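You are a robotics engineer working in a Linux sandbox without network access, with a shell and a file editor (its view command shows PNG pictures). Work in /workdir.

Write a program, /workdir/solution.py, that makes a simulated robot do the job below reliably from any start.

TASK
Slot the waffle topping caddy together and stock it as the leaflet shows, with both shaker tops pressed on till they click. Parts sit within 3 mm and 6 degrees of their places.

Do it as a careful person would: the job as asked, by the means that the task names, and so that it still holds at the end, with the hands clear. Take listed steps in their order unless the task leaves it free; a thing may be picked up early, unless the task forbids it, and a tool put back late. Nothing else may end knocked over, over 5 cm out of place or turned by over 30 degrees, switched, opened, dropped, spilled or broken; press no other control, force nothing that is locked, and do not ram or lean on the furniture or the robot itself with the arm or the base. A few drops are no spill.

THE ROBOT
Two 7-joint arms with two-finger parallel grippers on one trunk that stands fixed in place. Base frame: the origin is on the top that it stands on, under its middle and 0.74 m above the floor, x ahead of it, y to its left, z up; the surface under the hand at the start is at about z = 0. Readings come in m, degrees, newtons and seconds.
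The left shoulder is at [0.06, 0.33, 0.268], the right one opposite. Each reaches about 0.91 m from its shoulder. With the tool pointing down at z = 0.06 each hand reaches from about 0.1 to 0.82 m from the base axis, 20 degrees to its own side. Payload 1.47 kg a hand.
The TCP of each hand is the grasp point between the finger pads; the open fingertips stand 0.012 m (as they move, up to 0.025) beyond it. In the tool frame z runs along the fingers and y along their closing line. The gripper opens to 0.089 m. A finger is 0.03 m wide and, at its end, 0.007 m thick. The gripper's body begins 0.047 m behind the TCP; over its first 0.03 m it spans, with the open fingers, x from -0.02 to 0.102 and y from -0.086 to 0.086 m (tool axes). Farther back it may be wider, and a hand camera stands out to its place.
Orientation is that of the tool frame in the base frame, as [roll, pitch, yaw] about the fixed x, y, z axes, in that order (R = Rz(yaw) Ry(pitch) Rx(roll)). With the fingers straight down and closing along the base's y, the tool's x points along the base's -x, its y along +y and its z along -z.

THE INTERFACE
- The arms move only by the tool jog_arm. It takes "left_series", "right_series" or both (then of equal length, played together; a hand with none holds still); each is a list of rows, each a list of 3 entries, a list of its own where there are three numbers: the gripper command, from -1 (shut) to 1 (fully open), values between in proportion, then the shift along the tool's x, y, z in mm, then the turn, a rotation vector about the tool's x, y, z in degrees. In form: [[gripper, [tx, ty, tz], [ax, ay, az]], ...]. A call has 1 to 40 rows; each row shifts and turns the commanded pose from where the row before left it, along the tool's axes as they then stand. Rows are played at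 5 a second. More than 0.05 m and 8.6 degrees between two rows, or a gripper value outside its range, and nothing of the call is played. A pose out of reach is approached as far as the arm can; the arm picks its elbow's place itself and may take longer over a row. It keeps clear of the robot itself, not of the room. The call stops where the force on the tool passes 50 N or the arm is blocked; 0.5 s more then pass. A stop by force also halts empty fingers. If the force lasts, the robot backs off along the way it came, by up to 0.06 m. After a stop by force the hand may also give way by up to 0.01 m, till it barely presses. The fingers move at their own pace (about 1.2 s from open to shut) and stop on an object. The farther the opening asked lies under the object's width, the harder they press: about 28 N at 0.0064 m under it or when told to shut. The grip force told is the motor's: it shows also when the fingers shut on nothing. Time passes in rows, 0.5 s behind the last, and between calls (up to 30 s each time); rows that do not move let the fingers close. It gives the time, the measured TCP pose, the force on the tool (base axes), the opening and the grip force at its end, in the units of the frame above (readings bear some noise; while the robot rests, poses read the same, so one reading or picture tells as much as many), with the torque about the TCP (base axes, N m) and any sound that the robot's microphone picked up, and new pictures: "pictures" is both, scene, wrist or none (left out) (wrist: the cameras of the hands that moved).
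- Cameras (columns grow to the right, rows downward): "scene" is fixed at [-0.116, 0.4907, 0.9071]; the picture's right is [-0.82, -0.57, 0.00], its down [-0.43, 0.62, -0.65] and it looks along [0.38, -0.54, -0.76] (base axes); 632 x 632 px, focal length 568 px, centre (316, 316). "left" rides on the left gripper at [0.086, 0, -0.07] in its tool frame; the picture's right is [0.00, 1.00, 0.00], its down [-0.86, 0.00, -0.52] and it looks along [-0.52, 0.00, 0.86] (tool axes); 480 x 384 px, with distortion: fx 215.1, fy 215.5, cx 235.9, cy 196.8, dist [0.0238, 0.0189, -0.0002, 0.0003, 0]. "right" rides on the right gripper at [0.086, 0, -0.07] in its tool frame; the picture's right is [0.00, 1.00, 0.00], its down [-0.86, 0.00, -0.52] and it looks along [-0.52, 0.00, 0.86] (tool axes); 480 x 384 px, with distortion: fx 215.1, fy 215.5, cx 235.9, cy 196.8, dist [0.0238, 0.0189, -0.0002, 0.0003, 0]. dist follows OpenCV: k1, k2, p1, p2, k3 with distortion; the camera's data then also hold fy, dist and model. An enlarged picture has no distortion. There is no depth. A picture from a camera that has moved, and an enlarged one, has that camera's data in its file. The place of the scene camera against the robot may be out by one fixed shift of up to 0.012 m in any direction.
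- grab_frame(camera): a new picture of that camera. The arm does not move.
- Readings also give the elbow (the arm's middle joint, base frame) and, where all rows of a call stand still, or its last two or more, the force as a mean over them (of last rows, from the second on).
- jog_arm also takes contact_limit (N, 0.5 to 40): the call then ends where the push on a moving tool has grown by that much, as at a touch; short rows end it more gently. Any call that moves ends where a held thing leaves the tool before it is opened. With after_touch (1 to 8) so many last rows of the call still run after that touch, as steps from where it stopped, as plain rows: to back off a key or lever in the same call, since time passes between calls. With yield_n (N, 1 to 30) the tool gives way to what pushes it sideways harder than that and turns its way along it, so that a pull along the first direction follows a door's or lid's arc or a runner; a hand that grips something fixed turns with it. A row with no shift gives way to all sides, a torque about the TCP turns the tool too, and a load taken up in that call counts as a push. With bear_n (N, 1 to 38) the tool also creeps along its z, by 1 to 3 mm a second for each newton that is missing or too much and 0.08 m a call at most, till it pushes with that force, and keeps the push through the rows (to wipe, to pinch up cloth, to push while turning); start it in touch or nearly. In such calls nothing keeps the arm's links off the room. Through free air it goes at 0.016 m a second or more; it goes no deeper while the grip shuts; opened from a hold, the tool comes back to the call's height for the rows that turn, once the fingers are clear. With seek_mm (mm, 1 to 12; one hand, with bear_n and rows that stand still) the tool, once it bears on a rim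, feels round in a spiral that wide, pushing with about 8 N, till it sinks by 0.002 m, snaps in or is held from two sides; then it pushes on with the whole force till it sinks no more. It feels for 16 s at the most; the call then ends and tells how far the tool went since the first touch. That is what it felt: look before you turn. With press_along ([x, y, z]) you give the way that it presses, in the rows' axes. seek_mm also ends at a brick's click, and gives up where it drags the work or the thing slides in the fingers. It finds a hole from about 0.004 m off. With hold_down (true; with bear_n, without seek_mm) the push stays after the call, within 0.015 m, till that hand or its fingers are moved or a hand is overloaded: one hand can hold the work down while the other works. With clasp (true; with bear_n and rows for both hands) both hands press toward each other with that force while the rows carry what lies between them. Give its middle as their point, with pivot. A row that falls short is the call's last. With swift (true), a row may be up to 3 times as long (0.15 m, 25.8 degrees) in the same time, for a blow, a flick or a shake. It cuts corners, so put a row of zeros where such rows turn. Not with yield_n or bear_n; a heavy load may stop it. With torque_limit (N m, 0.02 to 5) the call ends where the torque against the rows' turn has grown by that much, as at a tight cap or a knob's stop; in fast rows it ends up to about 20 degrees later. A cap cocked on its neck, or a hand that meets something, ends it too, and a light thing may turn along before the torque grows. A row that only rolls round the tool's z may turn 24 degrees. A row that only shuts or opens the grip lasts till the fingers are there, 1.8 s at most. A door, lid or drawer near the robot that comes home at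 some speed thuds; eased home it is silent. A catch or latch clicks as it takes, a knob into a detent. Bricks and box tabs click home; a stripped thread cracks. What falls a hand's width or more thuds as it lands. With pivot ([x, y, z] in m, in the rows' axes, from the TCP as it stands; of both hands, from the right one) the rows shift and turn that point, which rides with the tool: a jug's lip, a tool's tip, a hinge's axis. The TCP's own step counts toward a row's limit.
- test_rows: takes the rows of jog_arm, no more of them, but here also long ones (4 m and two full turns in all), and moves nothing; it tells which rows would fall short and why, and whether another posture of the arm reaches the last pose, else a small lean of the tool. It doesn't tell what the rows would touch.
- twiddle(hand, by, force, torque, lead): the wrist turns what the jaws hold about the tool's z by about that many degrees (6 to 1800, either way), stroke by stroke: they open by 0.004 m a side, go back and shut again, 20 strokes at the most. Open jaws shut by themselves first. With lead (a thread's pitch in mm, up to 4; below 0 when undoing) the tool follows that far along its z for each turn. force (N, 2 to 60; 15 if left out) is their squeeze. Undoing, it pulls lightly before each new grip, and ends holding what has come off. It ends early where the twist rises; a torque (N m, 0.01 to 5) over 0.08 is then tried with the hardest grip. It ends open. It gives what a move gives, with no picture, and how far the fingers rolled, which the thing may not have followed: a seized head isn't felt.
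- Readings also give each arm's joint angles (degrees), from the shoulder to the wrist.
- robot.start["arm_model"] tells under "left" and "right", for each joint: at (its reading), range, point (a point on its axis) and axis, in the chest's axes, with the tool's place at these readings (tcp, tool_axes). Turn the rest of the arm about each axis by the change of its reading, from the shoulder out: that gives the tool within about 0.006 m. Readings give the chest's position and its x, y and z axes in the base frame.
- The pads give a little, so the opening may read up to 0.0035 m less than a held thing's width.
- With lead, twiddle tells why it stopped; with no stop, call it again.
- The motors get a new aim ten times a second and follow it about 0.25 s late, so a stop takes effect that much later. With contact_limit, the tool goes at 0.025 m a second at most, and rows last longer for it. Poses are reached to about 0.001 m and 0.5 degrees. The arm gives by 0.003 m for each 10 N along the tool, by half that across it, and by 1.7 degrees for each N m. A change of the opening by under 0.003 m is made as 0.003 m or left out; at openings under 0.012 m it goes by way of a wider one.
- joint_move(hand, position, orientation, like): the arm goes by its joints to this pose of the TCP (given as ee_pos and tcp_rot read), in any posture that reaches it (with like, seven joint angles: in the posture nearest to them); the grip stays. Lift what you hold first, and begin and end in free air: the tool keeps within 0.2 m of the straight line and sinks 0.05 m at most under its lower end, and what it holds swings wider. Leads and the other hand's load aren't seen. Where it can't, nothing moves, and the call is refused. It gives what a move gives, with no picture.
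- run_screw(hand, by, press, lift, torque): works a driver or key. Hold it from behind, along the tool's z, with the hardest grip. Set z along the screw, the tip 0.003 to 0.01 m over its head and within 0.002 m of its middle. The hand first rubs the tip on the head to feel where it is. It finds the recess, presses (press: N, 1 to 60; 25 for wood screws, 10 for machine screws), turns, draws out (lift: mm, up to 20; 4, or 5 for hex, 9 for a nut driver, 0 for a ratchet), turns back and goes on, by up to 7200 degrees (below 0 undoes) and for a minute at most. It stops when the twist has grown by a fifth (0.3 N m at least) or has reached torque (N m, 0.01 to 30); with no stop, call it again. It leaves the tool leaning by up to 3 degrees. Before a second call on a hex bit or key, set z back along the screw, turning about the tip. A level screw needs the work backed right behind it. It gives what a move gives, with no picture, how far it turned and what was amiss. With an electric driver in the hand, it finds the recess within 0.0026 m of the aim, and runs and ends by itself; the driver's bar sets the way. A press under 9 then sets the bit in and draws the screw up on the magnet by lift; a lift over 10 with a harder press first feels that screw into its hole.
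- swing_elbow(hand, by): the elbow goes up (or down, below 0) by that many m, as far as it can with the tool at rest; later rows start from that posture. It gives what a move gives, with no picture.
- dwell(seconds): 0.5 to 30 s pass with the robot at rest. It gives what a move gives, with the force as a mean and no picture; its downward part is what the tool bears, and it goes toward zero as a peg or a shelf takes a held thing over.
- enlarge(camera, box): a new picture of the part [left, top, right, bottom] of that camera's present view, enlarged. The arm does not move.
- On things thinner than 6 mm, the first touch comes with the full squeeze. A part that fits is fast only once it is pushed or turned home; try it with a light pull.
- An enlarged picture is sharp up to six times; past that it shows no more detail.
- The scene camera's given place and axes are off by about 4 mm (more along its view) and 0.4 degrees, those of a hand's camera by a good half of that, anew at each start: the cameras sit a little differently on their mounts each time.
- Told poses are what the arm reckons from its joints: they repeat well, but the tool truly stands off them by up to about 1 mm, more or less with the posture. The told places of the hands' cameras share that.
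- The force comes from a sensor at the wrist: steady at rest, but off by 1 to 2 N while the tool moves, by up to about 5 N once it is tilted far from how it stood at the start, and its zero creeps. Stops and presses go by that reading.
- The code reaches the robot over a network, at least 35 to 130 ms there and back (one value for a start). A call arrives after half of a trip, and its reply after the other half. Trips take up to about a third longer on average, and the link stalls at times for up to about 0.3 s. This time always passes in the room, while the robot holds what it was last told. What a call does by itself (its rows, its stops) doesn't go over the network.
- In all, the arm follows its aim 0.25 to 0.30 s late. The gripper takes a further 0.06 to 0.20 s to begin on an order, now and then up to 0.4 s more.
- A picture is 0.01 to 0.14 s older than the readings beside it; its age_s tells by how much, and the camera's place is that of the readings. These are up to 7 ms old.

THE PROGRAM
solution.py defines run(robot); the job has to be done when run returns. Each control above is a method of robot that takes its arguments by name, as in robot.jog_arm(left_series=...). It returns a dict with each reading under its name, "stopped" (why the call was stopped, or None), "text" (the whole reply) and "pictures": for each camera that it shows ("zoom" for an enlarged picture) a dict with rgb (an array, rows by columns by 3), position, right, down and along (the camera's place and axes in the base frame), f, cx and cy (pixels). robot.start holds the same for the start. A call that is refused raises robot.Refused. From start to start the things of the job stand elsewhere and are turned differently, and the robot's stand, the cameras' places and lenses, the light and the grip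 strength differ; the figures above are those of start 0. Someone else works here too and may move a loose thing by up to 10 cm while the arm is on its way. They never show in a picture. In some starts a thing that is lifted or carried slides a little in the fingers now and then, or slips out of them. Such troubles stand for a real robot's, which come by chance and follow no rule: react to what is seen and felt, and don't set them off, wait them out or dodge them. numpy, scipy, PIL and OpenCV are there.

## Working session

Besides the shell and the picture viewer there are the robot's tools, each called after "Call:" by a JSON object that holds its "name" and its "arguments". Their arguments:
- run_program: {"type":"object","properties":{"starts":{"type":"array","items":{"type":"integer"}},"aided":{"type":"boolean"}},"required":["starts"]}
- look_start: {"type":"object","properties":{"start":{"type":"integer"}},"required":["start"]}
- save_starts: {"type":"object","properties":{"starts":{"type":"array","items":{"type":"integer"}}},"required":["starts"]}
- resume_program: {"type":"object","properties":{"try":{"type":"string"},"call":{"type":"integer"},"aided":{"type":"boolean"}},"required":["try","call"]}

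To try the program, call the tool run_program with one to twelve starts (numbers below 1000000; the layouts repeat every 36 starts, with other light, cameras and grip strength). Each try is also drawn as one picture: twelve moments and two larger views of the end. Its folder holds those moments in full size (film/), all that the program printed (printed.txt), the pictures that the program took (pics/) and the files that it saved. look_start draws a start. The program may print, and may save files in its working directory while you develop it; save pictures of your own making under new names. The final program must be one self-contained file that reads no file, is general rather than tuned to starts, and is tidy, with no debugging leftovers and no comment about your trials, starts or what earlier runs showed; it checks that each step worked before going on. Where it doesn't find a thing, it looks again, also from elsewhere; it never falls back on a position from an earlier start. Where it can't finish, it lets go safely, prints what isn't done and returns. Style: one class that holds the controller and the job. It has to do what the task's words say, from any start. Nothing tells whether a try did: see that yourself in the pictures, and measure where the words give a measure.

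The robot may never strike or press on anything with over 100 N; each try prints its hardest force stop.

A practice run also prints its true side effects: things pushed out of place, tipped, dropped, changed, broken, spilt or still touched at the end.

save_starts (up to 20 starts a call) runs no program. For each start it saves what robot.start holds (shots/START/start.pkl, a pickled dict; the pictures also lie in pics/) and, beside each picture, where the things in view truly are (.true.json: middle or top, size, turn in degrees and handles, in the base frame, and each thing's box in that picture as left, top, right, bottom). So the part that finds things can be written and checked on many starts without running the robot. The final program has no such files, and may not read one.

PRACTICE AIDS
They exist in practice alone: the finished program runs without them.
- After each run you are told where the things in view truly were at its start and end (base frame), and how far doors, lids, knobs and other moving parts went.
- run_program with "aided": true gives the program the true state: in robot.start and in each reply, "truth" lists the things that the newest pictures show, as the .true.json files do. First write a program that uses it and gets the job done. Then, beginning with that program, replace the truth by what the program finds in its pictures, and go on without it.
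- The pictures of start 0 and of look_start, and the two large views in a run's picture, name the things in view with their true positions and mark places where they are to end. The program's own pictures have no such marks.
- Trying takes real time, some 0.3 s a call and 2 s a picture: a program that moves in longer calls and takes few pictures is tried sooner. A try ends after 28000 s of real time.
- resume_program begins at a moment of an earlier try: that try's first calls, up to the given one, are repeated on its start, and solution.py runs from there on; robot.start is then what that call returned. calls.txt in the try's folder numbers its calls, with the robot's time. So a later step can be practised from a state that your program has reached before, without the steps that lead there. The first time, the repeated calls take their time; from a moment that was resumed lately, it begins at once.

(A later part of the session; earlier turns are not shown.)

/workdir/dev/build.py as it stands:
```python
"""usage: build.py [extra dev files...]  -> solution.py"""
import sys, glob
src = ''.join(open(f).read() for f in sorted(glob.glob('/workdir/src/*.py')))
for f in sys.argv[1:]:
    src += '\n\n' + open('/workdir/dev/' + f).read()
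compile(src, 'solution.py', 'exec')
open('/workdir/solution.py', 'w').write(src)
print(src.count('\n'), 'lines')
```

View /workdir/runs/056_start161/film.png

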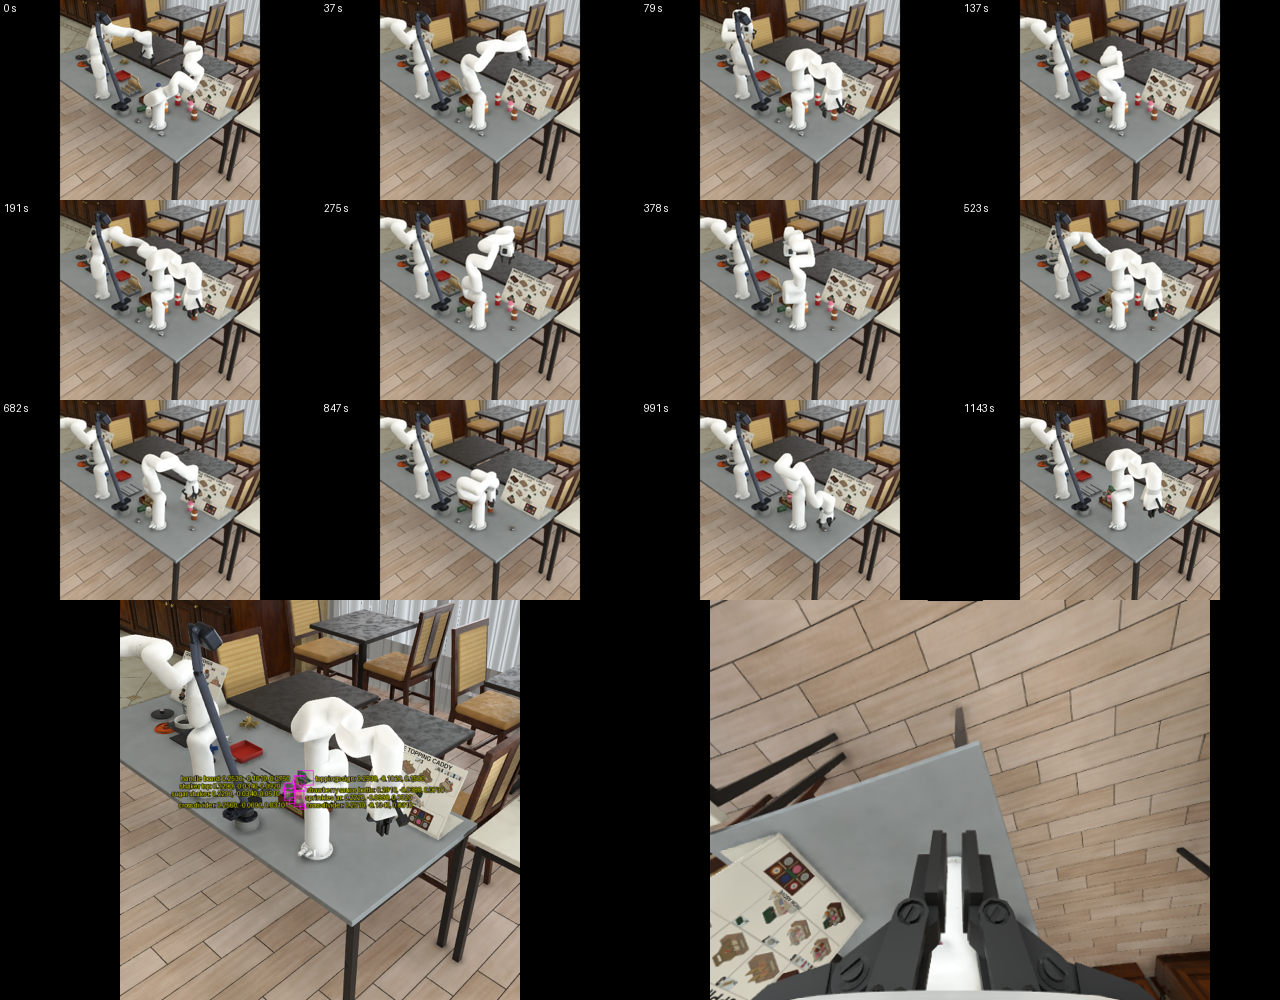

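```bash
cd /workdir; ls runs/056_start161 runs/056_start161/film; cat runs/056_start161/printed.txt; tail -150 runs/056_start161/calls.txt | cut -c1-170; cat dev/ev.py
```

```text
runs/056_start161:
calls.txt
film
film.png
pics
printed.txt
solution.py

runs/056_start161/film:
00_0s.png
01_37s.png
02_79s.png
03_137s.png
04_191s.png
05_275s.png
06_378s.png
07_523s.png
08_682s.png
09_847s.png
10_991s.png
11_1143s.png
Trying again, as the second divider slipped out of the right hand.
Trying again, as the second shaker top has moved.
Trying again, as the cinnamon shaker isn't in its place.
593 937.1 s jog_arm
594 938.7 s jog_arm
595 940.4 s jog_arm
596 942.2 s jog_arm
597 943.2 s jog_arm
598 943.3 s enlarge
599 943.4 s enlarge
600 944.8 s jog_arm
601 946.5 s jog_arm
602 948.6 s joint_move
603 951.2 s joint_move
604 953.0 s joint_move
605 953.2 s test_rows
606 954.4 s jog_arm
607 957.2 s jog_arm
608 957.3 s enlarge
609 960.7 s jog_arm
610 964.3 s dwell
611 965.3 s jog_arm
612 967.0 s jog_arm
613 969.2 s joint_move
614 969.3 s enlarge
615 971.4 s joint_move
616 971.5 s enlarge
617 972.9 s joint_move
618 973.0 s enlarge
619 974.3 s joint_move
620 974.4 s enlarge
621 976.5 s joint_move
622 976.6 s enlarge
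623 978.3 s joint_move
624 978.4 s enlarge
625 981.7 s joint_move
626 981.9 s test_rows
627 982.7 s jog_arm
628 985.9 s jog_arm
629 986.0 s enlarge
630 988.1 s dwell
631 988.2 s enlarge
632 989.2 s jog_arm
633 990.6 s jog_arm
634 992.3 s jog_arm
635 994.2 s jog_arm
636 994.3 s enlarge
637 995.6 s jog_arm
638 996.0 s test_rows
639 1002.0 s jog_arm
640 1002.1 s enlarge
641 1004.0 s jog_arm
642 1004.1 s enlarge
643 1006.1 s jog_arm
644 1006.2 s enlarge
645 1006.4 s enlarge
646 1006.6 s enlarge
647 1009.2 s jog_arm
648 1011.9 s jog_arm
649 1013.3 s jog_arm
650 1014.9 s jog_arm
651 1015.0 s enlarge
652 1015.3 s enlarge
653 1015.5 s enlarge
654 1018.1 s jog_arm
655 1019.5 s jog_arm
656 1021.0 s jog_arm
657 1023.4 s jog_arm
658 1026.1 s jog_arm
659 1027.1 s jog_arm
660 1029.1 s jog_arm
661 1029.2 s enlarge
662 1029.4 s enlarge
663 1031.0 s jog_arm
664 1031.1 s test_rows
665 1033.5 s jog_arm
666 1035.7 s jog_arm
667 1037.3 s jog_arm
668 1039.0 s jog_arm
669 1040.6 s jog_arm
670 1042.4 s jog_arm
671 1043.4 s jog_arm
672 1043.5 s enlarge
673 1043.6 s enlarge
674 1043.8 s test_rows
675 1045.8 s jog_arm
676 1045.9 s enlarge
677 1046.0 s enlarge
678 1047.2 s jog_arm
679 1048.1 s jog_arm
680 1049.0 s jog_arm
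681 1050.7 s jog_arm
682 1053.8 s joint_move
683 1056.1 s joint_move
684 1058.7 s joint_move
685 1061.2 s joint_move
686 1061.3 s test_rows
687 1062.9 s jog_arm
688 1065.7 s jog_arm
689 1065.8 s enlarge
690 1067.9 s dwell
691 1068.0 s enlarge
692 1069.1 s jog_arm
693 1070.5 s jog_arm
694 1073.1 s jog_arm
695 1074.9 s jog_arm
696 1075.0 s enlarge
697 1076.9 s jog_arm
698 1080.5 s jog_arm
699 1080.6 s enlarge
700 1080.8 s enlarge
701 1082.5 s jog_arm
702 1084.9 s jog_arm
703 1088.1 s jog_arm
704 1089.1 s jog_arm
705 1091.2 s jog_arm
706 1092.2 s jog_arm
707 1094.8 s jog_arm
708 1094.9 s enlarge
709 1095.0 s enlarge
710 1096.5 s jog_arm
711 1098.1 s jog_arm
712 1099.5 s joint_move
713 1099.6 s test_rows
714 1100.6 s jog_arm
715 1103.2 s jog_arm
716 1103.3 s enlarge
717 1105.5 s dwell
718 1105.5 s enlarge
719 1106.6 s jog_arm
720 1108.0 s jog_arm
721 1109.4 s jog_arm
722 1111.5 s jog_arm
723 1112.9 s jog_arm
724 1114.1 s jog_arm
725 1114.3 s test_rows
726 1120.0 s jog_arm
727 1120.0 s enlarge
728 1122.3 s jog_arm
729 1122.4 s enlarge
730 1122.8 s enlarge
731 1122.9 s enlarge
732 1124.8 s jog_arm
733 1127.2 s jog_arm
734 1130.4 s jog_arm
735 1131.6 s jog_arm
736 1133.8 s jog_arm
737 1133.9 s enlarge
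738 1134.0 s enlarge
739 1134.9 s jog_arm
740 1136.5 s jog_arm
741 1139.4 s joint_move
742 1142.8 s joint_move
"""ev.py < lines 'start bx by yaw  d1x d1y d2x d2y signx signy sugar cinn straw caram sprink blue' (mm)"""
import sys,numpy as np
W=[(-32.5,0),(32.5,0),(0,0),(-65,-31.3),(65,-31.3),(-65,31.3),(65,31.3),(0,-31.3),(0,31.3)]
for l in sys.stdin:
    v=list(map(float,l.split()))
    if not v: continue
    P=np.array(v[4:]).reshape(-1,2); c=(np.array(v[1:3])+P[0]+P[1])/3; a=np.radians(v[3]); R=np.array([[np.cos(a),np.sin(a)],[-np.sin(a),np.cos(a)]])
    E=(P-c)@R.T-W; n=np.linalg.norm(E,axis=1)
    print(int(v[0]),'max %.1f'%n.max(),' '.join(f'{k}({e[0]:.1f},{e[1]:.1f})' for k,e in zip('d1 d2 sign sug cin str car spr blu'.split(),E)))
```

```bash
cd /workdir; cat dev/pc.py; python dev/pc.py 056_start161 661 672 673 676 677 689 696 699 708 709 727 737
```

```text
"""pc.py RUNDIR call call ... : montage of the pictures of enlarge calls"""
import sys,glob,cv2,numpy as np
d='/workdir/runs/'+sys.argv[1]; C=[int(l.split()[0]) for l in open(d+'/calls.txt') if 'enlarge' in l]
P=sorted(glob.glob(d+'/pics/*zoom.png'),key=lambda p:int(p.split('/')[-1].split('_')[0]))
ims=[]
for c in map(int,sys.argv[2:]):
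    im=cv2.imread(P[C.index(c)]); im=cv2.resize(im,(480,384)); cv2.putText(im,str(c),(5,25),0,.8,(0,255,255),2); ims.append(im)
while len(ims)%3: ims.append(0*ims[0])
cv2.imwrite('/workdir/tmp/pc.png',np.vstack([np.hstack(ims[i:i+3]) for i in range(0,len(ims),3)]))
```

```bash
cd /workdir; cat src/50_job.py
```

```text
    # ---------------------------------------------------------------- handling

    @staticmethod
    def hover_height(thing):
        """How far over its grip the hand stands to look at a thing."""
        return height_of(thing.kind) - GRIPS[thing.kind][2] + 25

    @staticmethod
    def sight_pose(thing, goal):
        """Where a part is held while its seat is measured."""
        return shifted(goal @ frame(10 * (thing.name in STOCK)), z={"top": 75, "sign": 40}.get(thing.kind, ENTRY[thing.kind] + 12))

    def crowded_by_board(self, thing):
        """The way from the handle board to a divider that stands so close that the knuckles don't fit between."""
        board = self.things["board"]
        if thing.kind == "divider" and not (board.placed or fallen(board.pose) or fallen(thing.pose)):
            offset = carried(inverse(thing.pose), board.pose[:3, 3])
            if abs(offset[1]) < 75 and abs(offset[0]) < 100:
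                return -np.sign(offset[1]) * thing.pose[:3, 1]
        return None

    def approach(self, thing, option):
        """The tool's poses for taking a thing: where it looks, the way near, the way down to the grip and the way out."""
        pick, away = thing.pose @ frame(yaw=option.spin) @ option.grasp, self.crowded_by_board(thing)
        if fallen(thing.pose):
            look = pick @ frame(z=-self.hover_height(thing))
            return SimpleNamespace(look=look, near=[look @ frame(z=15)], down=[pick], out=[look])
        look = shifted(pick, z=self.hover_height(thing))
        if away is None:
            return SimpleNamespace(look=look, near=[shifted(look, z=-15)], down=[pick], out=[shifted(pick, z=12 + 2 * thing.pose[2, 3])])

        # Next to the handle board the tool comes tilted away from it, so that a knuckle passes the handle's bar.
        def tilted(angle, about):
            return frame(*about) @ turn(*np.cross((0, 0, 1), away) * angle) @ frame(*-about) @ pick

        steep, held = tilted(12, carried(pick, (0, 0, tip_reach(6))) + (0, 0, 8)), tilted(4, thing.pose[:3, 3])
        drawn = held @ frame(z=-20)
        return SimpleNamespace(look=shifted(look, z=70), near=[shifted(steep, *away * side + (0, 0, up)) for side, up in ((12, 80), (12, 22), (0, 21))],
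                               down=[shifted(steep, z=5), held], out=[drawn, shifted(drawn, *away * 14 + (0, 0, 12)), shifted(pick, *away * 24 + (0, 0, 45))])

    def choose(self, thing, goals, hands):
        """Brings the hand that can best take a thing to one of its goals over the thing, and returns how it will do so."""
        options = self.options(thing, goals, hands)
        for hand in dict.fromkeys(option.hand for option in options):
            own, failures = [option for option in options if option.hand == hand], []
            self.use(hand)
            self.overlook(hand, thing.pose, np.clip(self.polar(hand, self.approach(thing, own[0]).look)[2], -120, 120))
            for option in own:
                if (option.spin, option.index) in failures or len(failures) > 60:
                    continue
                self.opening[hand], poses = option.opening, self.approach(thing, option)
                there = self.way_to(hand, poses.look)
                taking = [*there, *poses.near, *poses.down, *poses.out]
                over = self.sight_pose(thing, option.goal) @ option.grasp
                onward = self.route(hand, taking[-1], over, self.loaded_points(thing.kind, option.grasp, option.width), self.prisms((thing.name,)))
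                if self.reaches(hand, [*taking, *onward, option.goal @ option.grasp]):
                    self.set_fingers(hand, option.opening)
                    self.go(hand, there)
                    return option
                failures.append(None if self.reaches(hand, taking) else (option.spin, option.index))
        return None

    def confirm(self, hand, thing, play):
        """Makes sure that a thing still stands within some play of where it was last seen."""
        before = thing.pose
        thing.lost = not self.locate(hand, thing)
        if thing.lost or apart(thing.pose, before) > play:
            raise RuntimeError(f"the {thing.name} has moved")

    def grip(self, thing, option):
        """Shuts the fingers on a thing, coming from the place to look at it."""
        hand = option.hand
        self.confirm(hand, thing, 8)
        self.wait(1.5)
        self.confirm(hand, thing, 2.5)
        thing.tried.append((hand, option.index))
        poses = self.approach(thing, option)
        self.go(hand, [*poses.near[:-1], shifted(poses.near[-1], z=4)], 15)
        self.settle(hand, poses.near[-1], np.array([0, 0, tip_reach(option.opening)]), min((option.opening - option.width) / 8, 0.8))
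        self.move(hand, poses.down, 2 if fallen(thing.pose) else 5, contact_limit=5)
        if norm(self.tool(hand)[:3, 3] - poses.down[-1][:3, 3]) > (2 if self.reading["stopped"] else 3):
            self.move(hand, poses.near[::-1], 8)
            thing.lost = fallen(thing.pose)
            raise RuntimeError(f"the {hand} hand can't get to the {thing.name}")
        self.set_fingers(hand, 0)
        if abs(self.gap(hand) - option.width + 1) > 3.2:
            thing.lost = True
            raise RuntimeError(f"the {hand} hand missed the {thing.name}")
        x, _, z = (inverse(self.tool(hand)) @ thing.pose - inverse(option.grasp))[:3, 3]
        thing.pose = self.tool(hand) @ frame(x, 0, z) @ inverse(option.grasp)
        thing.placed, thing.held, thing.origin, self.load[hand] = False, option, thing.pose, thing
        # A squeezed thing looks displaced; by how much is seen while it still stands.
        seen = self.see_load(hand) if thing.kind in ROUND else None
        thing.distortion = np.eye(4) if seen is None else inverse(thing.pose) @ seen
        return poses.out

    def take(self, thing, goals, hands):
        """Picks a thing up so that it can be set at one of its goals, and returns how; None if no arm can do both."""
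        option = self.choose(thing, goals, hands)
        if option:
            self.go(option.hand, self.grip(thing, option), 7)
        return option

    def release(self, hand):
        """Opens a hand a little and takes it off its load, backwards first if one finger is under the load."""
        thing, self.load[hand] = self.load[hand], None
        if thing.kind == "top" and lies_low(self.aim[hand]):
            # Drawn backwards on its edge, a top turns in the fingers until it will tip onto its rim.
            self.move(hand, [shifted(self.aim[hand], *-12 * self.aim[hand][:2, 2], -5)], 1, contact_limit=14)
        self.set_fingers(hand, min(thing.held.width + (5.5 if thing.kind in ROUND else 9), thing.held.opening))
        back = self.aim[hand] @ frame(z=-25 * (abs(self.aim[hand][2, 1]) > 0.5))
        self.go(hand, [back, shifted(back, z=self.hover_height(thing))], 8)

    def set_down(self, hand, spots):
        """Puts what a hand holds on the table, at the first of some spots that it can reach."""
        thing = self.load[hand]
        grasp = inverse(thing.pose) @ self.tool(hand)
        for spot in spots:
            way = self.way_to(hand, shifted(spot, z=14) @ grasp)
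            room = self.clearance(carried(spot @ grasp, self.hand_points(thing.held.opening)), self.prisms((thing.name,)))
            if (room > 3 or len(spots) == 1) and self.reaches(hand, way + [spot @ grasp]):
                self.carry(hand, way[-1])
                self.lower(hand, 45, 1, 4)
                thing.pose, thing.lost = spot, fallen(spot)
                return self.release(hand)
        raise RuntimeError(f"there is no room to set the {thing.name} down")

    def let_go(self):
        """Empties the hand that is in use, gently, and takes it up."""
        hand = self.hand
        thing = self.load[hand]
        if thing:
            grasp = inverse(thing.pose) @ self.tool(hand)
            spots = self.free_spots(thing, [thing.held.goal if fallen(thing.held.goal) else frame()])
            spots = [spot for spot in spots if np.isfinite(self.strain(hand, spot @ grasp)) and apart(spot, thing.pose) > 15]
            with suppress(RuntimeError):
                self.set_down(hand, sorted(spots, key=lambda spot: self.strain(hand, spot @ grasp) + apart(spot, thing.pose) / 30))
        if self.load[hand] and fallen(thing.origin):
            with suppress(RuntimeError):
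                self.set_down(hand, [thing.origin])
        if self.load[hand]:
            with suppress(RuntimeError):
                self.lower(hand, 300, 5, 4)
            thing.lost, self.load[hand] = True, None
        if self.opening[hand] == 0:
            self.set_fingers(hand, self.gap(hand) + 8)
        self.move(hand, [at_height(self.aim[hand], max(self.aim[hand][2, 3], 200))], 10)

    # --------------------------------------------------------------------- job

    def seats(self, thing):
        """What a part goes into, and the poses in the frame of that in which the part is in its place."""
        if thing.name in DIVIDERS:
            return self.things["base"], [frame(GROOVE_X * DIVIDERS[thing.name], 0, FLOOR, yaw) for yaw in (90, -90)]
        if thing.name in STOCK:
            _, _, column, row = STOCK[thing.name]
            return self.things["base"], [frame(column * CELL_X, row * CELL_Y, FLOOR, 90 * row)]
        if thing.name in TOPS:
            return self.things[TOPS[thing.name]], [frame(z=TOP_SEAT, yaw=yaw) for yaw in (0, 30, -30)]
        if thing.name == "sign":
            return self.things["board"], [frame(z=SIGN_SEAT, yaw=yaw) for yaw in (0, 180)]
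        return self.things["base"], [frame(z=FLOOR, yaw=yaw) for yaw in (0, 180)]

    def sight(self, hand, thing, anchor, seat):
        """Holds a part over its seat and measures both; returns the seat's pose and how the part is held."""
        base = self.things["base"]
        for _ in range(3):
            grasp = inverse(thing.pose) @ self.tool(hand)
            self.carry(hand, self.sight_pose(thing, anchor.pose @ seat) @ grasp)
            grasp, before = self.measure_grasp(hand), base.pose
            if not self.locate(hand, base, 5, 2):
                base.lost = True
                self.search(base)
            elif apart(base.pose, before) < 4 and anchor is base:
                return base.pose @ seat, grasp
            elif apart(base.pose, before) < 4:
                play = (3, 3, 0, 0, 0, 0) if anchor.kind in ROUND else (0, 1.5, 0, 1, 0, 1)
                pose, quality = self.refine([self.look_at(hand, anchor)], anchor, play, anchor.pose)
                return (pose if quality >= GOOD_FIT[anchor.kind] else anchor.pose) @ seat, grasp
        raise RuntimeError("the base doesn't stay in its place")

    def insert(self, hand, thing, anchor, seat):
        """Lowers a held part into its seat, feeling for the way in with light taps."""
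        entry = ENTRY[thing.kind]
        for x, y in TAPS[:6 * len(thing.tried)]:
            goal, grasp = self.sight(hand, thing, anchor, seat)

            def height():
                return (self.tool(hand) @ inverse(grasp))[2, 3] - goal[2, 3]

            self.settle(hand, shifted(goal @ frame(x, y), z=entry + 4) @ grasp, inverse(grasp)[:3, 3])
            if self.lower(hand, 12 if thing.kind == "board" else 8.5, 1, 3):
                if height() < 12 or self.lower(hand, height() - 5, 3, 8):
                    if thing.name in STOCK:
                        drift = (self.tool(hand) @ inverse(grasp) - goal)[:2, 3]
                        self.move(hand, [shifted(self.aim[hand], *-drift, -1)], 1, contact_limit=5)
                    self.lower(hand, height() + 4, 1, 5)
                if height() < 3.5:
                    return
            self.lift(hand, entry + 8 - height(), 5)
        raise RuntimeError(f"the {thing.name} doesn't go in")

    def press(self, top):
        """Presses a shaker top with the shut fingertips, harder and harder until it clicks, and gives way to side forces."""
        hand = self.hand
        self.set_fingers(hand, 0)
        poses = [frame(*top.pose[:2, 3], FLOOR + TOP_SEAT + height_of("top") + tip_reach(0), yaw) @ pointing_down(0) for yaw in range(0, 360, 15)]
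        poses.sort(key=lambda pose: self.strain(hand, pose) + norm(rotation_vector(inverse(pose) @ self.aim[hand])) / 100)
        ways = (self.way_to(hand, shifted(pose, z=10)) for pose in poses[:8])
        way = next((way for way in ways if self.reaches(hand, way + [shifted(way[-1], z=-20)])), None)
        if way is None:
            raise RuntimeError(f"the {top.name} is out of reach for pressing")
        self.go(hand, way)
        self.lower(hand, 16, 1.5, 4)
        clicked = False
        for force in (10, 16, 22, 28, 33, 38):
            sideways = ARM_GIVE * np.array(self.reading[hand + "_contact_force"][:2])
            self.move(hand, [shifted(self.aim[hand], *sideways)] * 5, bear_n=force)
            clicked = any("snap" in line or "click" in line for line in self.reading["text"].split("\n") if line.startswith("heard"))
            if clicked:
                break
        self.aim[hand] = self.tool(hand)
        self.lift(hand, 50)
        if not clicked:
            raise RuntimeError(f"the {top.name} didn't click")

    def set_aside(self, thing):
        """Sets a part where there is room round it, and tells whether a hand could take it."""
        for attitudes in self.attitudes(thing):
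            option = self.take(thing, self.free_spots(thing, attitudes), HANDS)
            if option:
                self.set_down(option.hand, [option.goal])
                return True
        return False

    def free(self, thing):
        """Makes a part that has fallen or is hard to get at easier to take: it is set aside, or its neighbour is, or it is dragged."""
        if thing.kind == "divider" and abs(thing.pose[2, 3] - REST_FLOOR) < 1 and not fallen(thing.pose):
            return self.slide_rest(thing)
        middle = frame(*middle_of(thing.kind, thing.pose))
        if self.set_aside(thing) or not fallen(thing.pose) or self.in_caddy(middle) and thing.colour != "wood":
            return
        for other in sorted(self.things.values(), key=lambda other: apart(other.pose, middle)):
            loose = other.kind in (*ROUND, "sign") and not (other.placed or other.lost or fallen(other.pose))
            if loose and apart(other.pose, middle) < 85 and self.attempt(other, self.set_aside):
                return
        self.drag(thing)

    def ways_clear(self, thing):
        """The shifts over the table that a fallen thing can make without pushing anything, first those that give it most room."""
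        prisms, body = self.prisms((thing.name,)), carried(thing.pose, self.edges(thing.kind)[::2, 0])
        least, middle = min(self.clearance(body, prisms), 3) - 2.5, middle_of(thing.kind, thing.pose)[None]

        def room(shift):
            beside, above = self.separation(middle + shift, prisms)
            for_hand = min(np.min(beside + np.clip(above, -120, 0) / 2), self.column_room(middle + shift)[0] - 80)
            return min(for_hand, 2 * self.separation(body + shift, prisms)[0].min(), self.table_room(body + shift).min() - 20) - norm(shift) / 20

        first = bearing(thing.pose[:, 2])
        shifts = [frame(yaw=first + yaw)[:3, 0] * length for yaw in range(0, 360, 15) for length in (20, 40, 60, 90, 120)]
        shifts = [shift for shift in shifts if min(self.clearance(body + shift * part / 12, prisms) for part in range(13)) > least]
        return sorted(shifts, key=room, reverse=True)

    def drag(self, thing):
        """Draws a fallen part away from what hems it in, with the fingertips pressed on its back."""
        back, prisms = carried(thing.pose, self.body_points(thing.kind))[:, 2].max(), self.prisms((thing.name,))
        waist = carried(thing.pose, (0, 0, PRISMS[thing.kind][0][-1] / 2))
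        over = frame(*waist[:2], back - 3, bearing(thing.pose[:, 2]))
        rolls = thing.kind in ROUND and slant(thing.pose) < 135
        places = product((0, -22, 22), (0, 180), [0]) if rolls else product([0], range(0, 360, 45), (0, 16))
        poses = [over @ frame(x, 0, lean / 4, yaw) @ pointing_down(lean) @ frame(z=-tip_reach(DRAG_GAP)) for x, yaw, lean in places]
        choices = [choice for choice in product(HANDS, poses) if self.strain(*choice) < 20]
        choices.sort(key=lambda choice: self.strain(*choice) - slant(choice[1]))
        points = self.hand_points(DRAG_GAP)
        for shift, (hand, pose) in product(self.ways_clear(thing), choices):
            swept = np.vstack([carried(pose, points) + shift * part / 8 for part in range(9)])
            if self.clearance(swept, prisms) < 1 or self.column_room(swept).min() < 0 or self.strain(hand, shifted(pose, *shift)) > 20:
                continue
            self.use(hand)
            self.overlook(hand, thing.pose, np.clip(self.polar(hand, pose)[2], -120, 120))
            self.set_fingers(hand, DRAG_GAP)
            way = self.way_to(hand, shifted(pose, z=11))
            if self.reaches(hand, [*way, pose, shifted(pose, *shift)]):
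                self.go(hand, way)
                thing.pose, thing.lost = shifted(thing.pose, *shift), True
                self.lower(hand, back + 6, 2, 3)
                self.move(hand, [shifted(self.aim[hand], *shift)], 3.1, bear_n=5)
                self.aim[hand] = self.tool(hand)
                return self.lift(hand, 40, 5)

    def slide_rest(self, divider):
        """Draws the rest a little away from the robot by the handle board that stands in it."""
        board = self.things["board"]
        away = min((divider.pose[:2, 3] - axis for axis, _ in self.columns()), key=norm)
        shift = frame(*away / norm(away) * self.rest_play)
        option = self.rest_play and self.choose(board, [shift @ board.pose @ frame(yaw=yaw) for yaw in (0, 180)], self.calibrated)
        if option:
            self.grip(board, option)
            self.rest_play = 0
            for thing in (self.things[name] for name in ("rest", *DIVIDERS)):
                thing.pose = thing.pose if thing.placed else shift @ thing.pose
            self.go(option.hand, [shift @ self.aim[option.hand]], 2)
            self.release(option.hand)

    def make_room(self):
        """Frees the parts that would be hard to get at when their turn comes, with the caddy grown up beside them."""
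        parts = [self.things[name] for name in STEPS]
        poses, hemmed_in = [thing.pose for thing in parts], []
        for thing in parts:
            anchor, seats = self.seats(thing)
            options = self.options(thing, [anchor.pose @ seat for seat in seats], self.calibrated)
            if not options or options[0].cost > 18:
                hemmed_in.append(thing)
            thing.pose = anchor.pose @ seats[0]
        for thing, pose in zip(parts, poses):
            thing.pose = pose
        for thing in hemmed_in:
            self.attempt(thing, self.free)

    def bring(self, thing):
        """Takes a part from where it stands and puts it in its place."""
        anchor, seats = self.seats(thing)
        option = not fallen(thing.pose) and self.take(thing, [anchor.pose @ seat for seat in seats], self.calibrated)
        if not option:
            self.free(thing)
            raise RuntimeError(f"the {thing.name} couldn't be brought to its place in one go")
        seat = inverse(anchor.pose) @ option.goal
        self.insert(option.hand, thing, anchor, seat)
        thing.pose, thing.placed = anchor.pose @ seat, True
        self.release(option.hand)

    def peer_down(self, hand, thing):
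        """Takes a hand's camera straight over a part of the caddy, if it gets there."""
        for twist in (0, 45, -45, 90, -90):
            pose = frame(yaw=bearing(self.aim[hand][:, 0]) + twist) @ pointing_down(-15)
            pose = shifted(pose, *at_height(thing.pose, 305)[:3, 3] - (pose @ self.mount[hand])[:3, 3])
            way = self.way_to(hand, pose)
            if self.column_room(carried(pose, self.envelope(hand))).min() > 10 and self.reaches(hand, way):
                return self.go(hand, way)

    def check(self, thing):
        """Makes sure by sight that a part sits in its place."""
        base = self.things["base"]
        seat = inverse(base.pose) @ thing.pose
        loose = thing.name in (*STOCK, "sign")
        tolerance = min(1.9 + 0.2 * len(thing.tried) + 0.4 * thing.jolted, 2.6) if loose else 4
        for from_above in (thing.jolted, True):
            if from_above:
                self.peer_down(self.hand, thing)
            self.locate(self.hand, base, 4, 1.5)
            thing.pose = base.pose @ seat
            seen = self.locate(self.hand, thing, 1 if thing.colour == "wood" else 5, 2)
            if seen and apart(thing.pose, base.pose @ seat) < tolerance:
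                thing.pose, thing.jolted = base.pose @ seat, False
                return
        thing.placed, thing.lost = False, not seen
        raise RuntimeError(f"the {thing.name} isn't in its place")

    def fit(self, thing):
        """Does one step of the leaflet."""
        if not thing.placed:
            self.bring(thing)
        self.check(thing)
        if thing.name in TOPS:
            self.press(thing)

    def attempt(self, thing, action):
        """Does something with a part, and tries again where it goes wrong."""
        for _ in range(15):
            try:
                if thing.lost:
                    self.recover(thing)
                return action(thing)
            except RuntimeError as trouble:
                print(f"Trying again, as {trouble}.")
                self.let_go()
        raise RuntimeError(f"all attempts with the {thing.name} failed")

    def work(self):
        """Does the job, or as much of it as can be done."""
        remaining = list(STEPS)
        try:
            self.take_stock()
            self.make_room()
            for name in STEPS:
                self.attempt(self.things[name], self.fit)
                if name in TOPS:
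                    del self.things[name]
                    self.things[TOPS[name]].kind = "capped"
                    self.attempt(self.things[TOPS[name]], self.fit)
                for thing in map(self.things.get, STOCK):
                    if thing.jolted:
                        self.attempt(thing, self.fit)
                remaining.remove(name)
        except (RuntimeError, self.robot.Refused) as trouble:
            print(f"Stopped, as {trouble}. Not done: {', '.join(remaining)}.")
        for hand in HANDS:
            with suppress(RuntimeError):
                self.park(hand)


def run(robot):
    CaddyJob(robot).work()
```

View /workdir/tmp/pc.png

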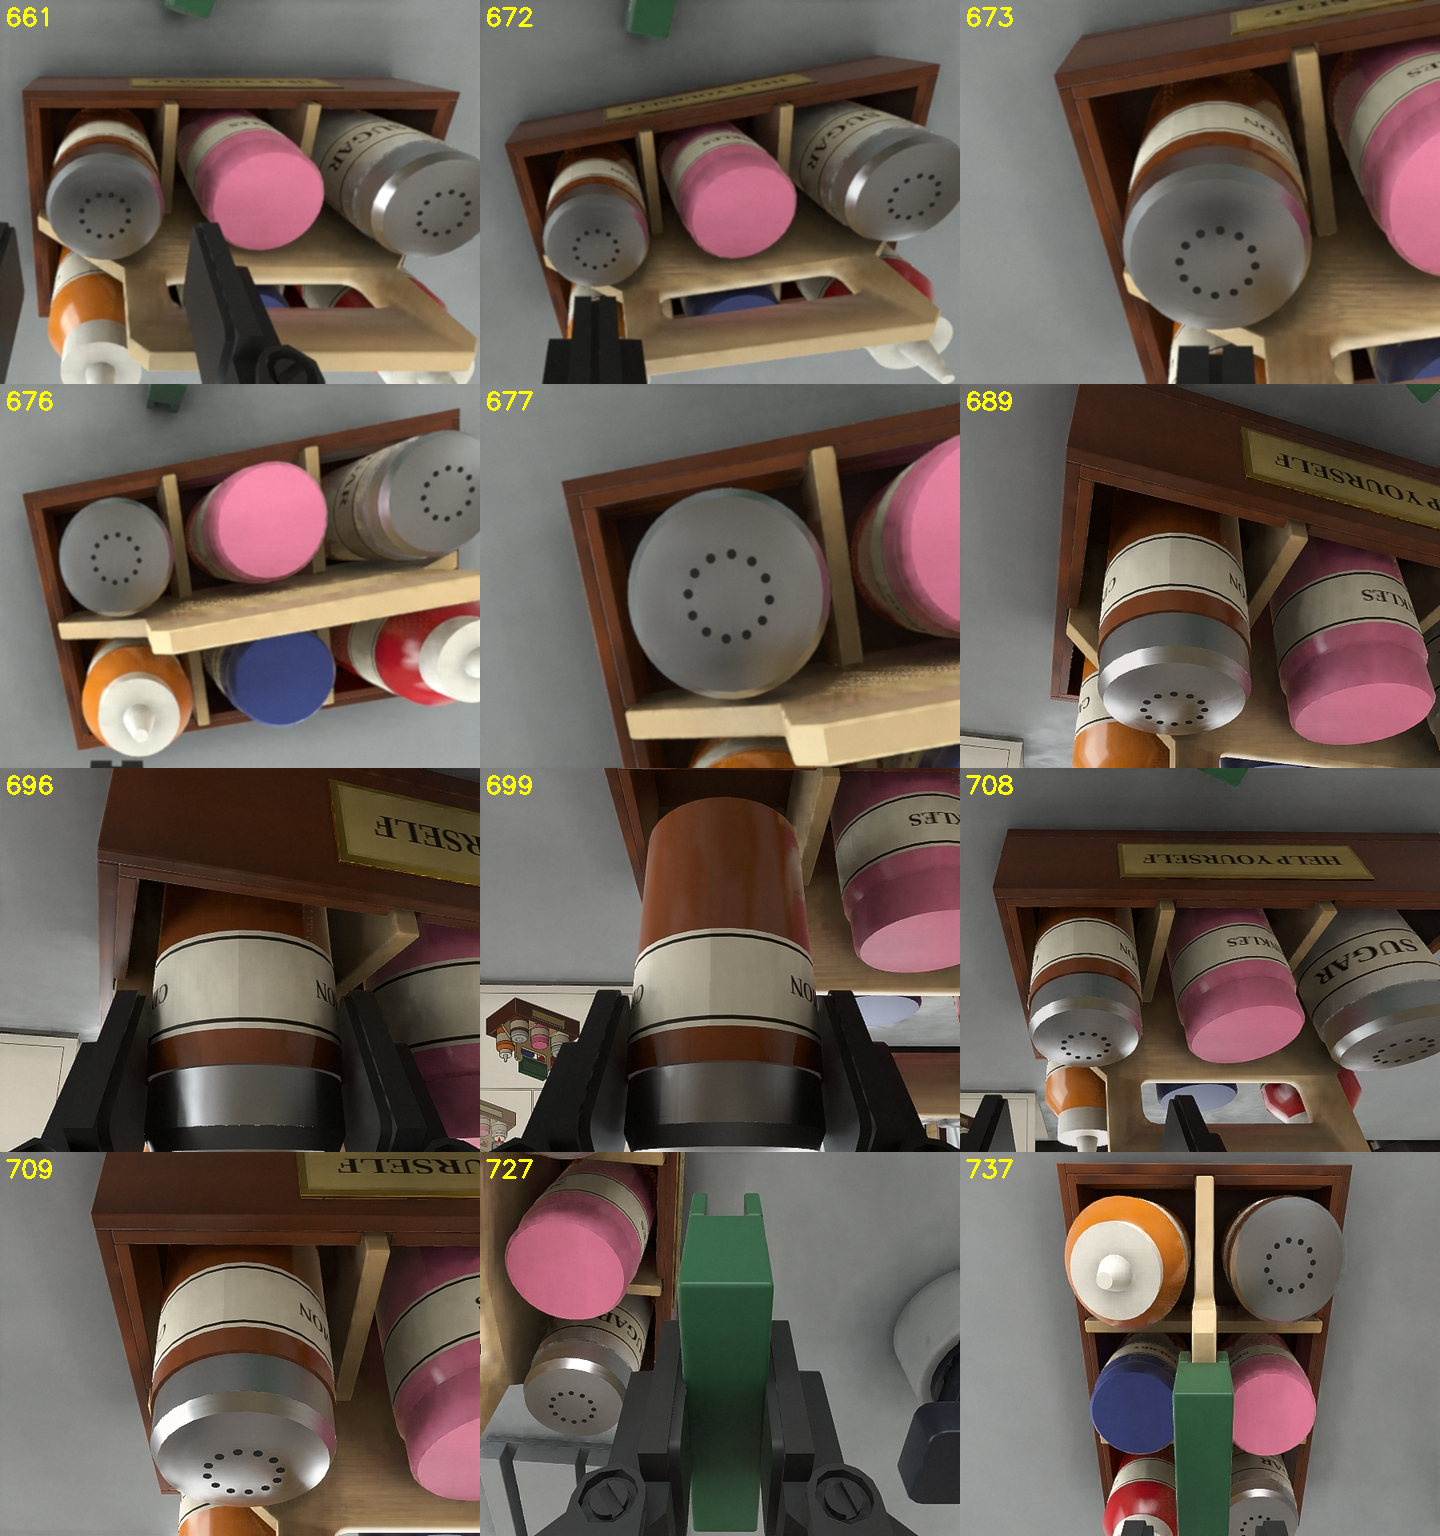

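```bash
cd /workdir; cp solution.py tmp/solution_056.py; python dev/ev.py <<'E'
159 285 164 -86 283 197 287 132 286 166 250 229 258 99 313 232 321 102 254 163 318 167
160 307 69 -91 307 101 306 36 307 69 277 133 274 5 339 135 337 5 275 70 338 70
161 253 -101 -95 256 -69 251 -134 253 -102 229 -34 216.5 -163.3 291 -38 279 -169 222 -99 286 -105
162 308 -59 -88 307 -26 309 -92 309 -59 274 3 278 -126 336 7 343 -122 276 -61 340 -58
163 297 56 -90 298 88 298 23 298 57 267 122 267 -9 328 122 329 -9 266 56 329 56
164 291 33 -91 291 66 290 0 291 34 260 101 258 -31 323 99 322 -31 259 34 322 34
165 287 -76 -94 290 -42 286 -107 288 -74 261 -7 252 -136 323 -10 314 -142 256 -73 318 -77
166 259 61 -83.7 255 94 262 29 259 61 221 122 235 -8 283 129 296 1 228 57 290 64
167 296 74 -85 293 107 299 42 296 74 259 137 270 8 322 141 331 11 265 71 328 76
168 281 -83 -97 285 -50 277 -115 280 -82 256 -14 241 -143 320 -22 303 -151 249 -77 313 -86
169 264 97 -91.7 265 131 263 66 264 98 234 165 231 35 297 162 294 31 232 100 296 97
170 308 112 -94 311 146 306 81 308 113 282 181 272 52 344 175 334 45 277 115 340 111
E
```

```text
159 max 2.1 d1(-0.2,0.3) d2(-0.1,-0.3) sign(-1.6,1.1) sug(-2.0,0.9) cin(-1.7,-0.2) str(-0.5,1.4) car(-0.3,0.3) spr(-0.8,0.3) blu(-0.4,1.8)
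160 max 1.9 d1(0.2,-0.2) d2(0.2,-0.1) sign(-0.3,0.3) sug(1.2,0.5) cin(-0.8,-0.3) str(-1.9,-0.1) car(-1.9,0.1) spr(-0.8,-0.4) blu(-1.9,0.0)
161 max 1.8 d1(0.1,-0.2) d2(0.2,0.5) sign(0.7,-0.3) sug(0.0,1.2) cin(-0.1,0.0) str(-1.4,0.7) car(0.2,0.2) spr(0.4,-0.1) blu(0.8,1.6)
162 max 1.9 d1(-0.5,0.2) d2(0.5,-0.2) sign(0.0,1.0) sug(1.9,-0.5) cin(0.9,-1.0) str(0.0,-1.0) car(-0.8,1.5) spr(0.9,-0.8) blu(0.1,0.7)
163 max 1.6 d1(0.2,0.3) d2(0.2,0.3) sign(-1.3,0.3) sug(-1.3,0.6) cin(-0.3,0.6) str(-1.3,-1.0) car(-0.3,0.0) spr(-0.3,-0.4) blu(-0.3,0.0)
164 max 2.5 d1(-0.5,-0.2) d2(0.5,-0.1) sign(-1.0,0.3) sug(-2.5,-0.5) cin(-0.4,-0.2) str(-1.6,-0.1) car(-1.6,1.1) spr(-0.4,-0.4) blu(-1.5,0.0)
165 max 2.4 d1(-0.6,0.0) d2(-0.5,0.6) sign(-1.0,0.3) sug(-1.0,-0.0) cin(-1.7,-0.0) str(-2.3,-0.6) car(-0.0,-0.4) spr(0.2,-0.4) blu(-0.1,-0.9)
166 max 1.3 d1(-0.4,-0.1) d2(0.0,-0.2) sign(0.4,0.3) sug(0.6,0.5) cin(1.3,0.2) str(0.4,0.3) car(-0.9,-0.8) spr(0.9,0.3) blu(0.8,0.1)
167 max 2.3 d1(-0.3,-0.1) d2(-0.0,0.2) sign(0.3,-0.0) sug(-0.7,-0.1) cin(-1.2,-0.4) str(0.9,0.4) car(1.1,-2.0) spr(0.6,0.1) blu(1.1,0.7)
168 max 2.1 d1(-0.4,-0.0) d2(0.1,-0.0) sign(-0.5,-1.1) sug(-0.1,-1.9) cin(-0.2,-1.0) str(0.0,0.0) car(0.1,-1.1) spr(-1.7,-1.2) blu(-0.6,0.9)
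169 max 1.3 d1(-0.5,0.0) d2(-0.5,-0.1) sign(0.0,0.0) sug(-1.1,-0.7) cin(-1.0,0.2) str(0.0,-0.2) car(1.1,0.7) spr(-1.0,-0.7) blu(0.1,0.7)
170 max 1.8 d1(-0.6,0.4) d2(-0.4,-0.1) sign(0.0,-0.3) sug(-1.0,0.3) cin(-1.6,-0.7) str(0.7,-0.0) car(1.0,-1.0) spr(0.2,-0.1) blu(-0.2,0.4)
```

```bash
cd /workdir; python dev/st.py 038 039 052 053 054 055; cat > solution.py <<'E'
def run(robot):
    r = robot.grab_frame(camera="right")
    t = r["truth"]
    print(str(t)[:3000])
E
```

```text
toppings [-0.23  0.26] [0.66 0.46] [1.3 1.5 1.5 1.6]
sugar [-0.67  0.01] [0.92 0.7 ] [2.1 2.2 2.3 2.4]
cinnamon [-0.29  0.16] [0.97 0.86] [2.  2.1 2.2 2.4]
strawberry [-0.27 -0.09] [0.71 0.73] [2.  2.  2.1 2.2]
caramel [-0.2  -0.07] [0.76 0.82] [1.8 2.2 2.3 2.5]
sprinkles [-0.23 -0.5 ] [0.65 0.75] [2.  2.  2.3 2.6]
blueberry [0.01 0.46] [0.75 0.7 ] [1.8 1.8 2.  2.2]
53 runs; end - seen std [0.43 0.48]
2.6 038_start103 sprinkles [-1.7, -1.9] seen [-1.1, -1.4]
2.5 039_start108 caramel [-1.5, 1.9] seen [-0.9, 1.6]
2.4 052_start136 cinnamon [-1.8, -1.5] seen [-0.6, -0.3]
2.4 052_start135 sugar [-2.3, -0.7] seen [-2.0, 0.3]
2.3 055_start155 sugar [2.2, -0.2] seen [2.0, 0.5]
2.3 052_start131 caramel [-0.2, -2.3] seen [-0.1, -1.1]
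2.3 052_start130 sprinkles [1.1, -2.1] seen [0.4, -1.3]
2.2 053_start143 sugar [-1.2, 1.8] seen [-0.6, 1.7]
```

Call:
{"name": "resume_program", "arguments": {"try": "056_start161", "call": 738, "aided": true}}

```text
start 161: the program ran to its end; ended at 1134 s after 1 calls; force stops 0; side effects: none; picture: runs/057_start161/film.png
truly, at the start (base frame, m): cross divider middle [0.226, 0.203, 0.028], turned -96.0 degrees; cross divider middle [0.28, 0.197, 0.028], turned -96.0 degrees; handle board middle [0.335, 0.191, 0.072], turned -96.0 degrees; toppings sign middle [0.114, -0.103, 0.022], turned -24.0 degrees; sugar shaker middle [0.095, -0.197, 0.043], turned -17.0 degrees; cinnamon shaker middle [0.306, -0.5, 0.043], turned 157.0 degrees; strawberry sauce bottle middle [0.388, -0.275, 0.065], turned 136.0 degrees; caramel sauce bottle middle [0.231, -0.259, 0.065], turned -77.0 degrees; sprinkles jar middle [0.383, -0.41, 0.044], turned 111.0 degrees; blueberry jar middle [0.437, -0.016, 0.044], turned 102.0 degrees; shaker top middle [-0.011, -0.174, 0.009], turned 90.0 degrees; shaker top middle [-0.012, -0.418, 0.009], turned 178.0 degrees; leaflet middle [0.539, -0.464, 0.133], turned -95.0 degrees; divider rest middle [0.28, 0.197, 0.011], turned -96.0 degrees; caddy base middle [0.253, -0.101, 0.024], turned -95.0 degrees; scrap tray middle [0.411, 0.453, 0.015], turned -95.0 degrees
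truly, at the end (base frame, m): cross divider middle [0.256, -0.069, 0.031], turned 175.0 degrees; cross divider middle [0.251, -0.134, 0.031], turned 175.0 degrees; handle board middle [0.253, -0.101, 0.075], turned -95.0 degrees; toppings sign middle [0.253, -0.102, 0.15], turned 85.0 degrees; sugar shaker middle [0.229, -0.034, 0.051], turned 124.0 degrees; strawberry sauce bottle middle [0.291, -0.038, 0.073], turned 86.0 degrees; caramel sauce bottle middle [0.279, -0.169, 0.073], turned 8.0 degrees; sprinkles jar middle [0.222, -0.099, 0.052], turned 62.0 degrees; blueberry jar middle [0.286, -0.105, 0.052], turned 142.0 degrees; shaker top middle [0.229, -0.034, 0.092], turned 24.0 degrees; caddy base middle [0.254, -0.101, 0.024], turned -95.0 degrees; divider rest middle [0.28, 0.197, 0.011], turned -96.0 degrees
[{'name': 'cross divider', 'centre': [0.256, -0.069, 0.031], 'size': [0.124, 0.006, 0.046], 'yaw': 175.0, 'tilt': 0, 'foot_top_z': [0.008, 0.054]}, {'name': 'cross divider', 'centre': [0.251, -0.134, 0.031], 'size': [0.124, 0.006, 0.046], 'yaw': 175.0, 'tilt': 0, 'foot_top_z': [0.008, 0.054]}, {'name': 'handle board', 'centre': [0.253, -0.101, 0.075], 'size': [0.196, 0.008, 0.134], 'yaw': -95.0, 'tilt': 0, 'foot_top_z': [0.008, 0.142]}, {'name': 'toppings sign', 'centre': [0.253, -0.102, 0.15], 'size': [0.08, 0.017, 0.044], 'yaw': 85.0, 'tilt': 0, 'foot_top_z': [0.128, 0.172]}, {'name': 'sugar shaker', 'centre': [0.229, -0.034, 0.051], 'size': [0.048, 0.048, 0.086], 'yaw': 124.0, 'tilt': 0, 'foot_top_z': [0.008, 0.094]}, {'name': 'cinnamon shaker', 'centre': [0.215, -0.164, 0.051], 'size': [0.048, 0.048, 0.086], 'yaw': 6.0, 'tilt': 0, 'foot_top_z': [0.008, 0.094]}, {'name': 'strawberry sauce bottle', 'centre': [0.291, -0.038, 0.073], 'size': [0.048,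 0.048, 0.13], 'yaw': 86.0, 'tilt': 0, 'foot_top_z': [0.008, 0.138]}, {'name': 'caramel sauce bottle', 'centre': [0.279, -0.169, 0.073], 'size': [0.048, 0.048, 0.13], 'yaw': 8.0, 'tilt': 0, 'foot_top_z': [0.008, 0.138]}, {'name': 'sprinkles jar', 'centre': [0.222, -0.099, 0.052], 'size': [0.048, 0.048, 0.087], 'yaw': 62.0, 'tilt': 0, 'foot_top_z': [0.008, 0.095]}, {'name': 'blueberry jar', 'centre': [0.286, -0.105, 0.052], 'size': [0.048, 0.048, 0.087], 'yaw': 142.0, 'tilt': 0, 'foot_top_z': [0.008, 0.095]}, {'name': 'shaker top', 'centre': [0.229, -0.034, 0.092], 'size': [0.047, 0.047, 0.017], 'yaw': 24.0, 'tilt': 0, 'foot_top_z': [0.083, 0.1]}, {'name': 'shaker top', 'centre': [0.215, -0.164, 0.092], 'size': [0.047, 0.047, 0.017], 'yaw': 4.0, 'tilt': 0, 'foot_top_z': [0.083, 0.1]}, {'name': 'caddy base', 'centre': [0.254, -0.101, 0.024], 'size': [0.206, 0.134, 0.048], 'yaw': -95.0, 'tilt': 0, 'foot_top_z': [0.0, 0.048]}, {'name': 'divider rest', 'centre': [0.28, 0.197, 0.011], 'size': [0.16, 0.154, 0.021], 'yaw': -96.0, 'tilt': 0, 'foot_top_z': [0.0, 0.021]}]
```

```bash
cd /workdir; cp tmp/solution_056.py solution.py; python dev/build.py; cmp solution.py tmp/solution_056.py && echo same
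```

```text
1838 lines
same
```

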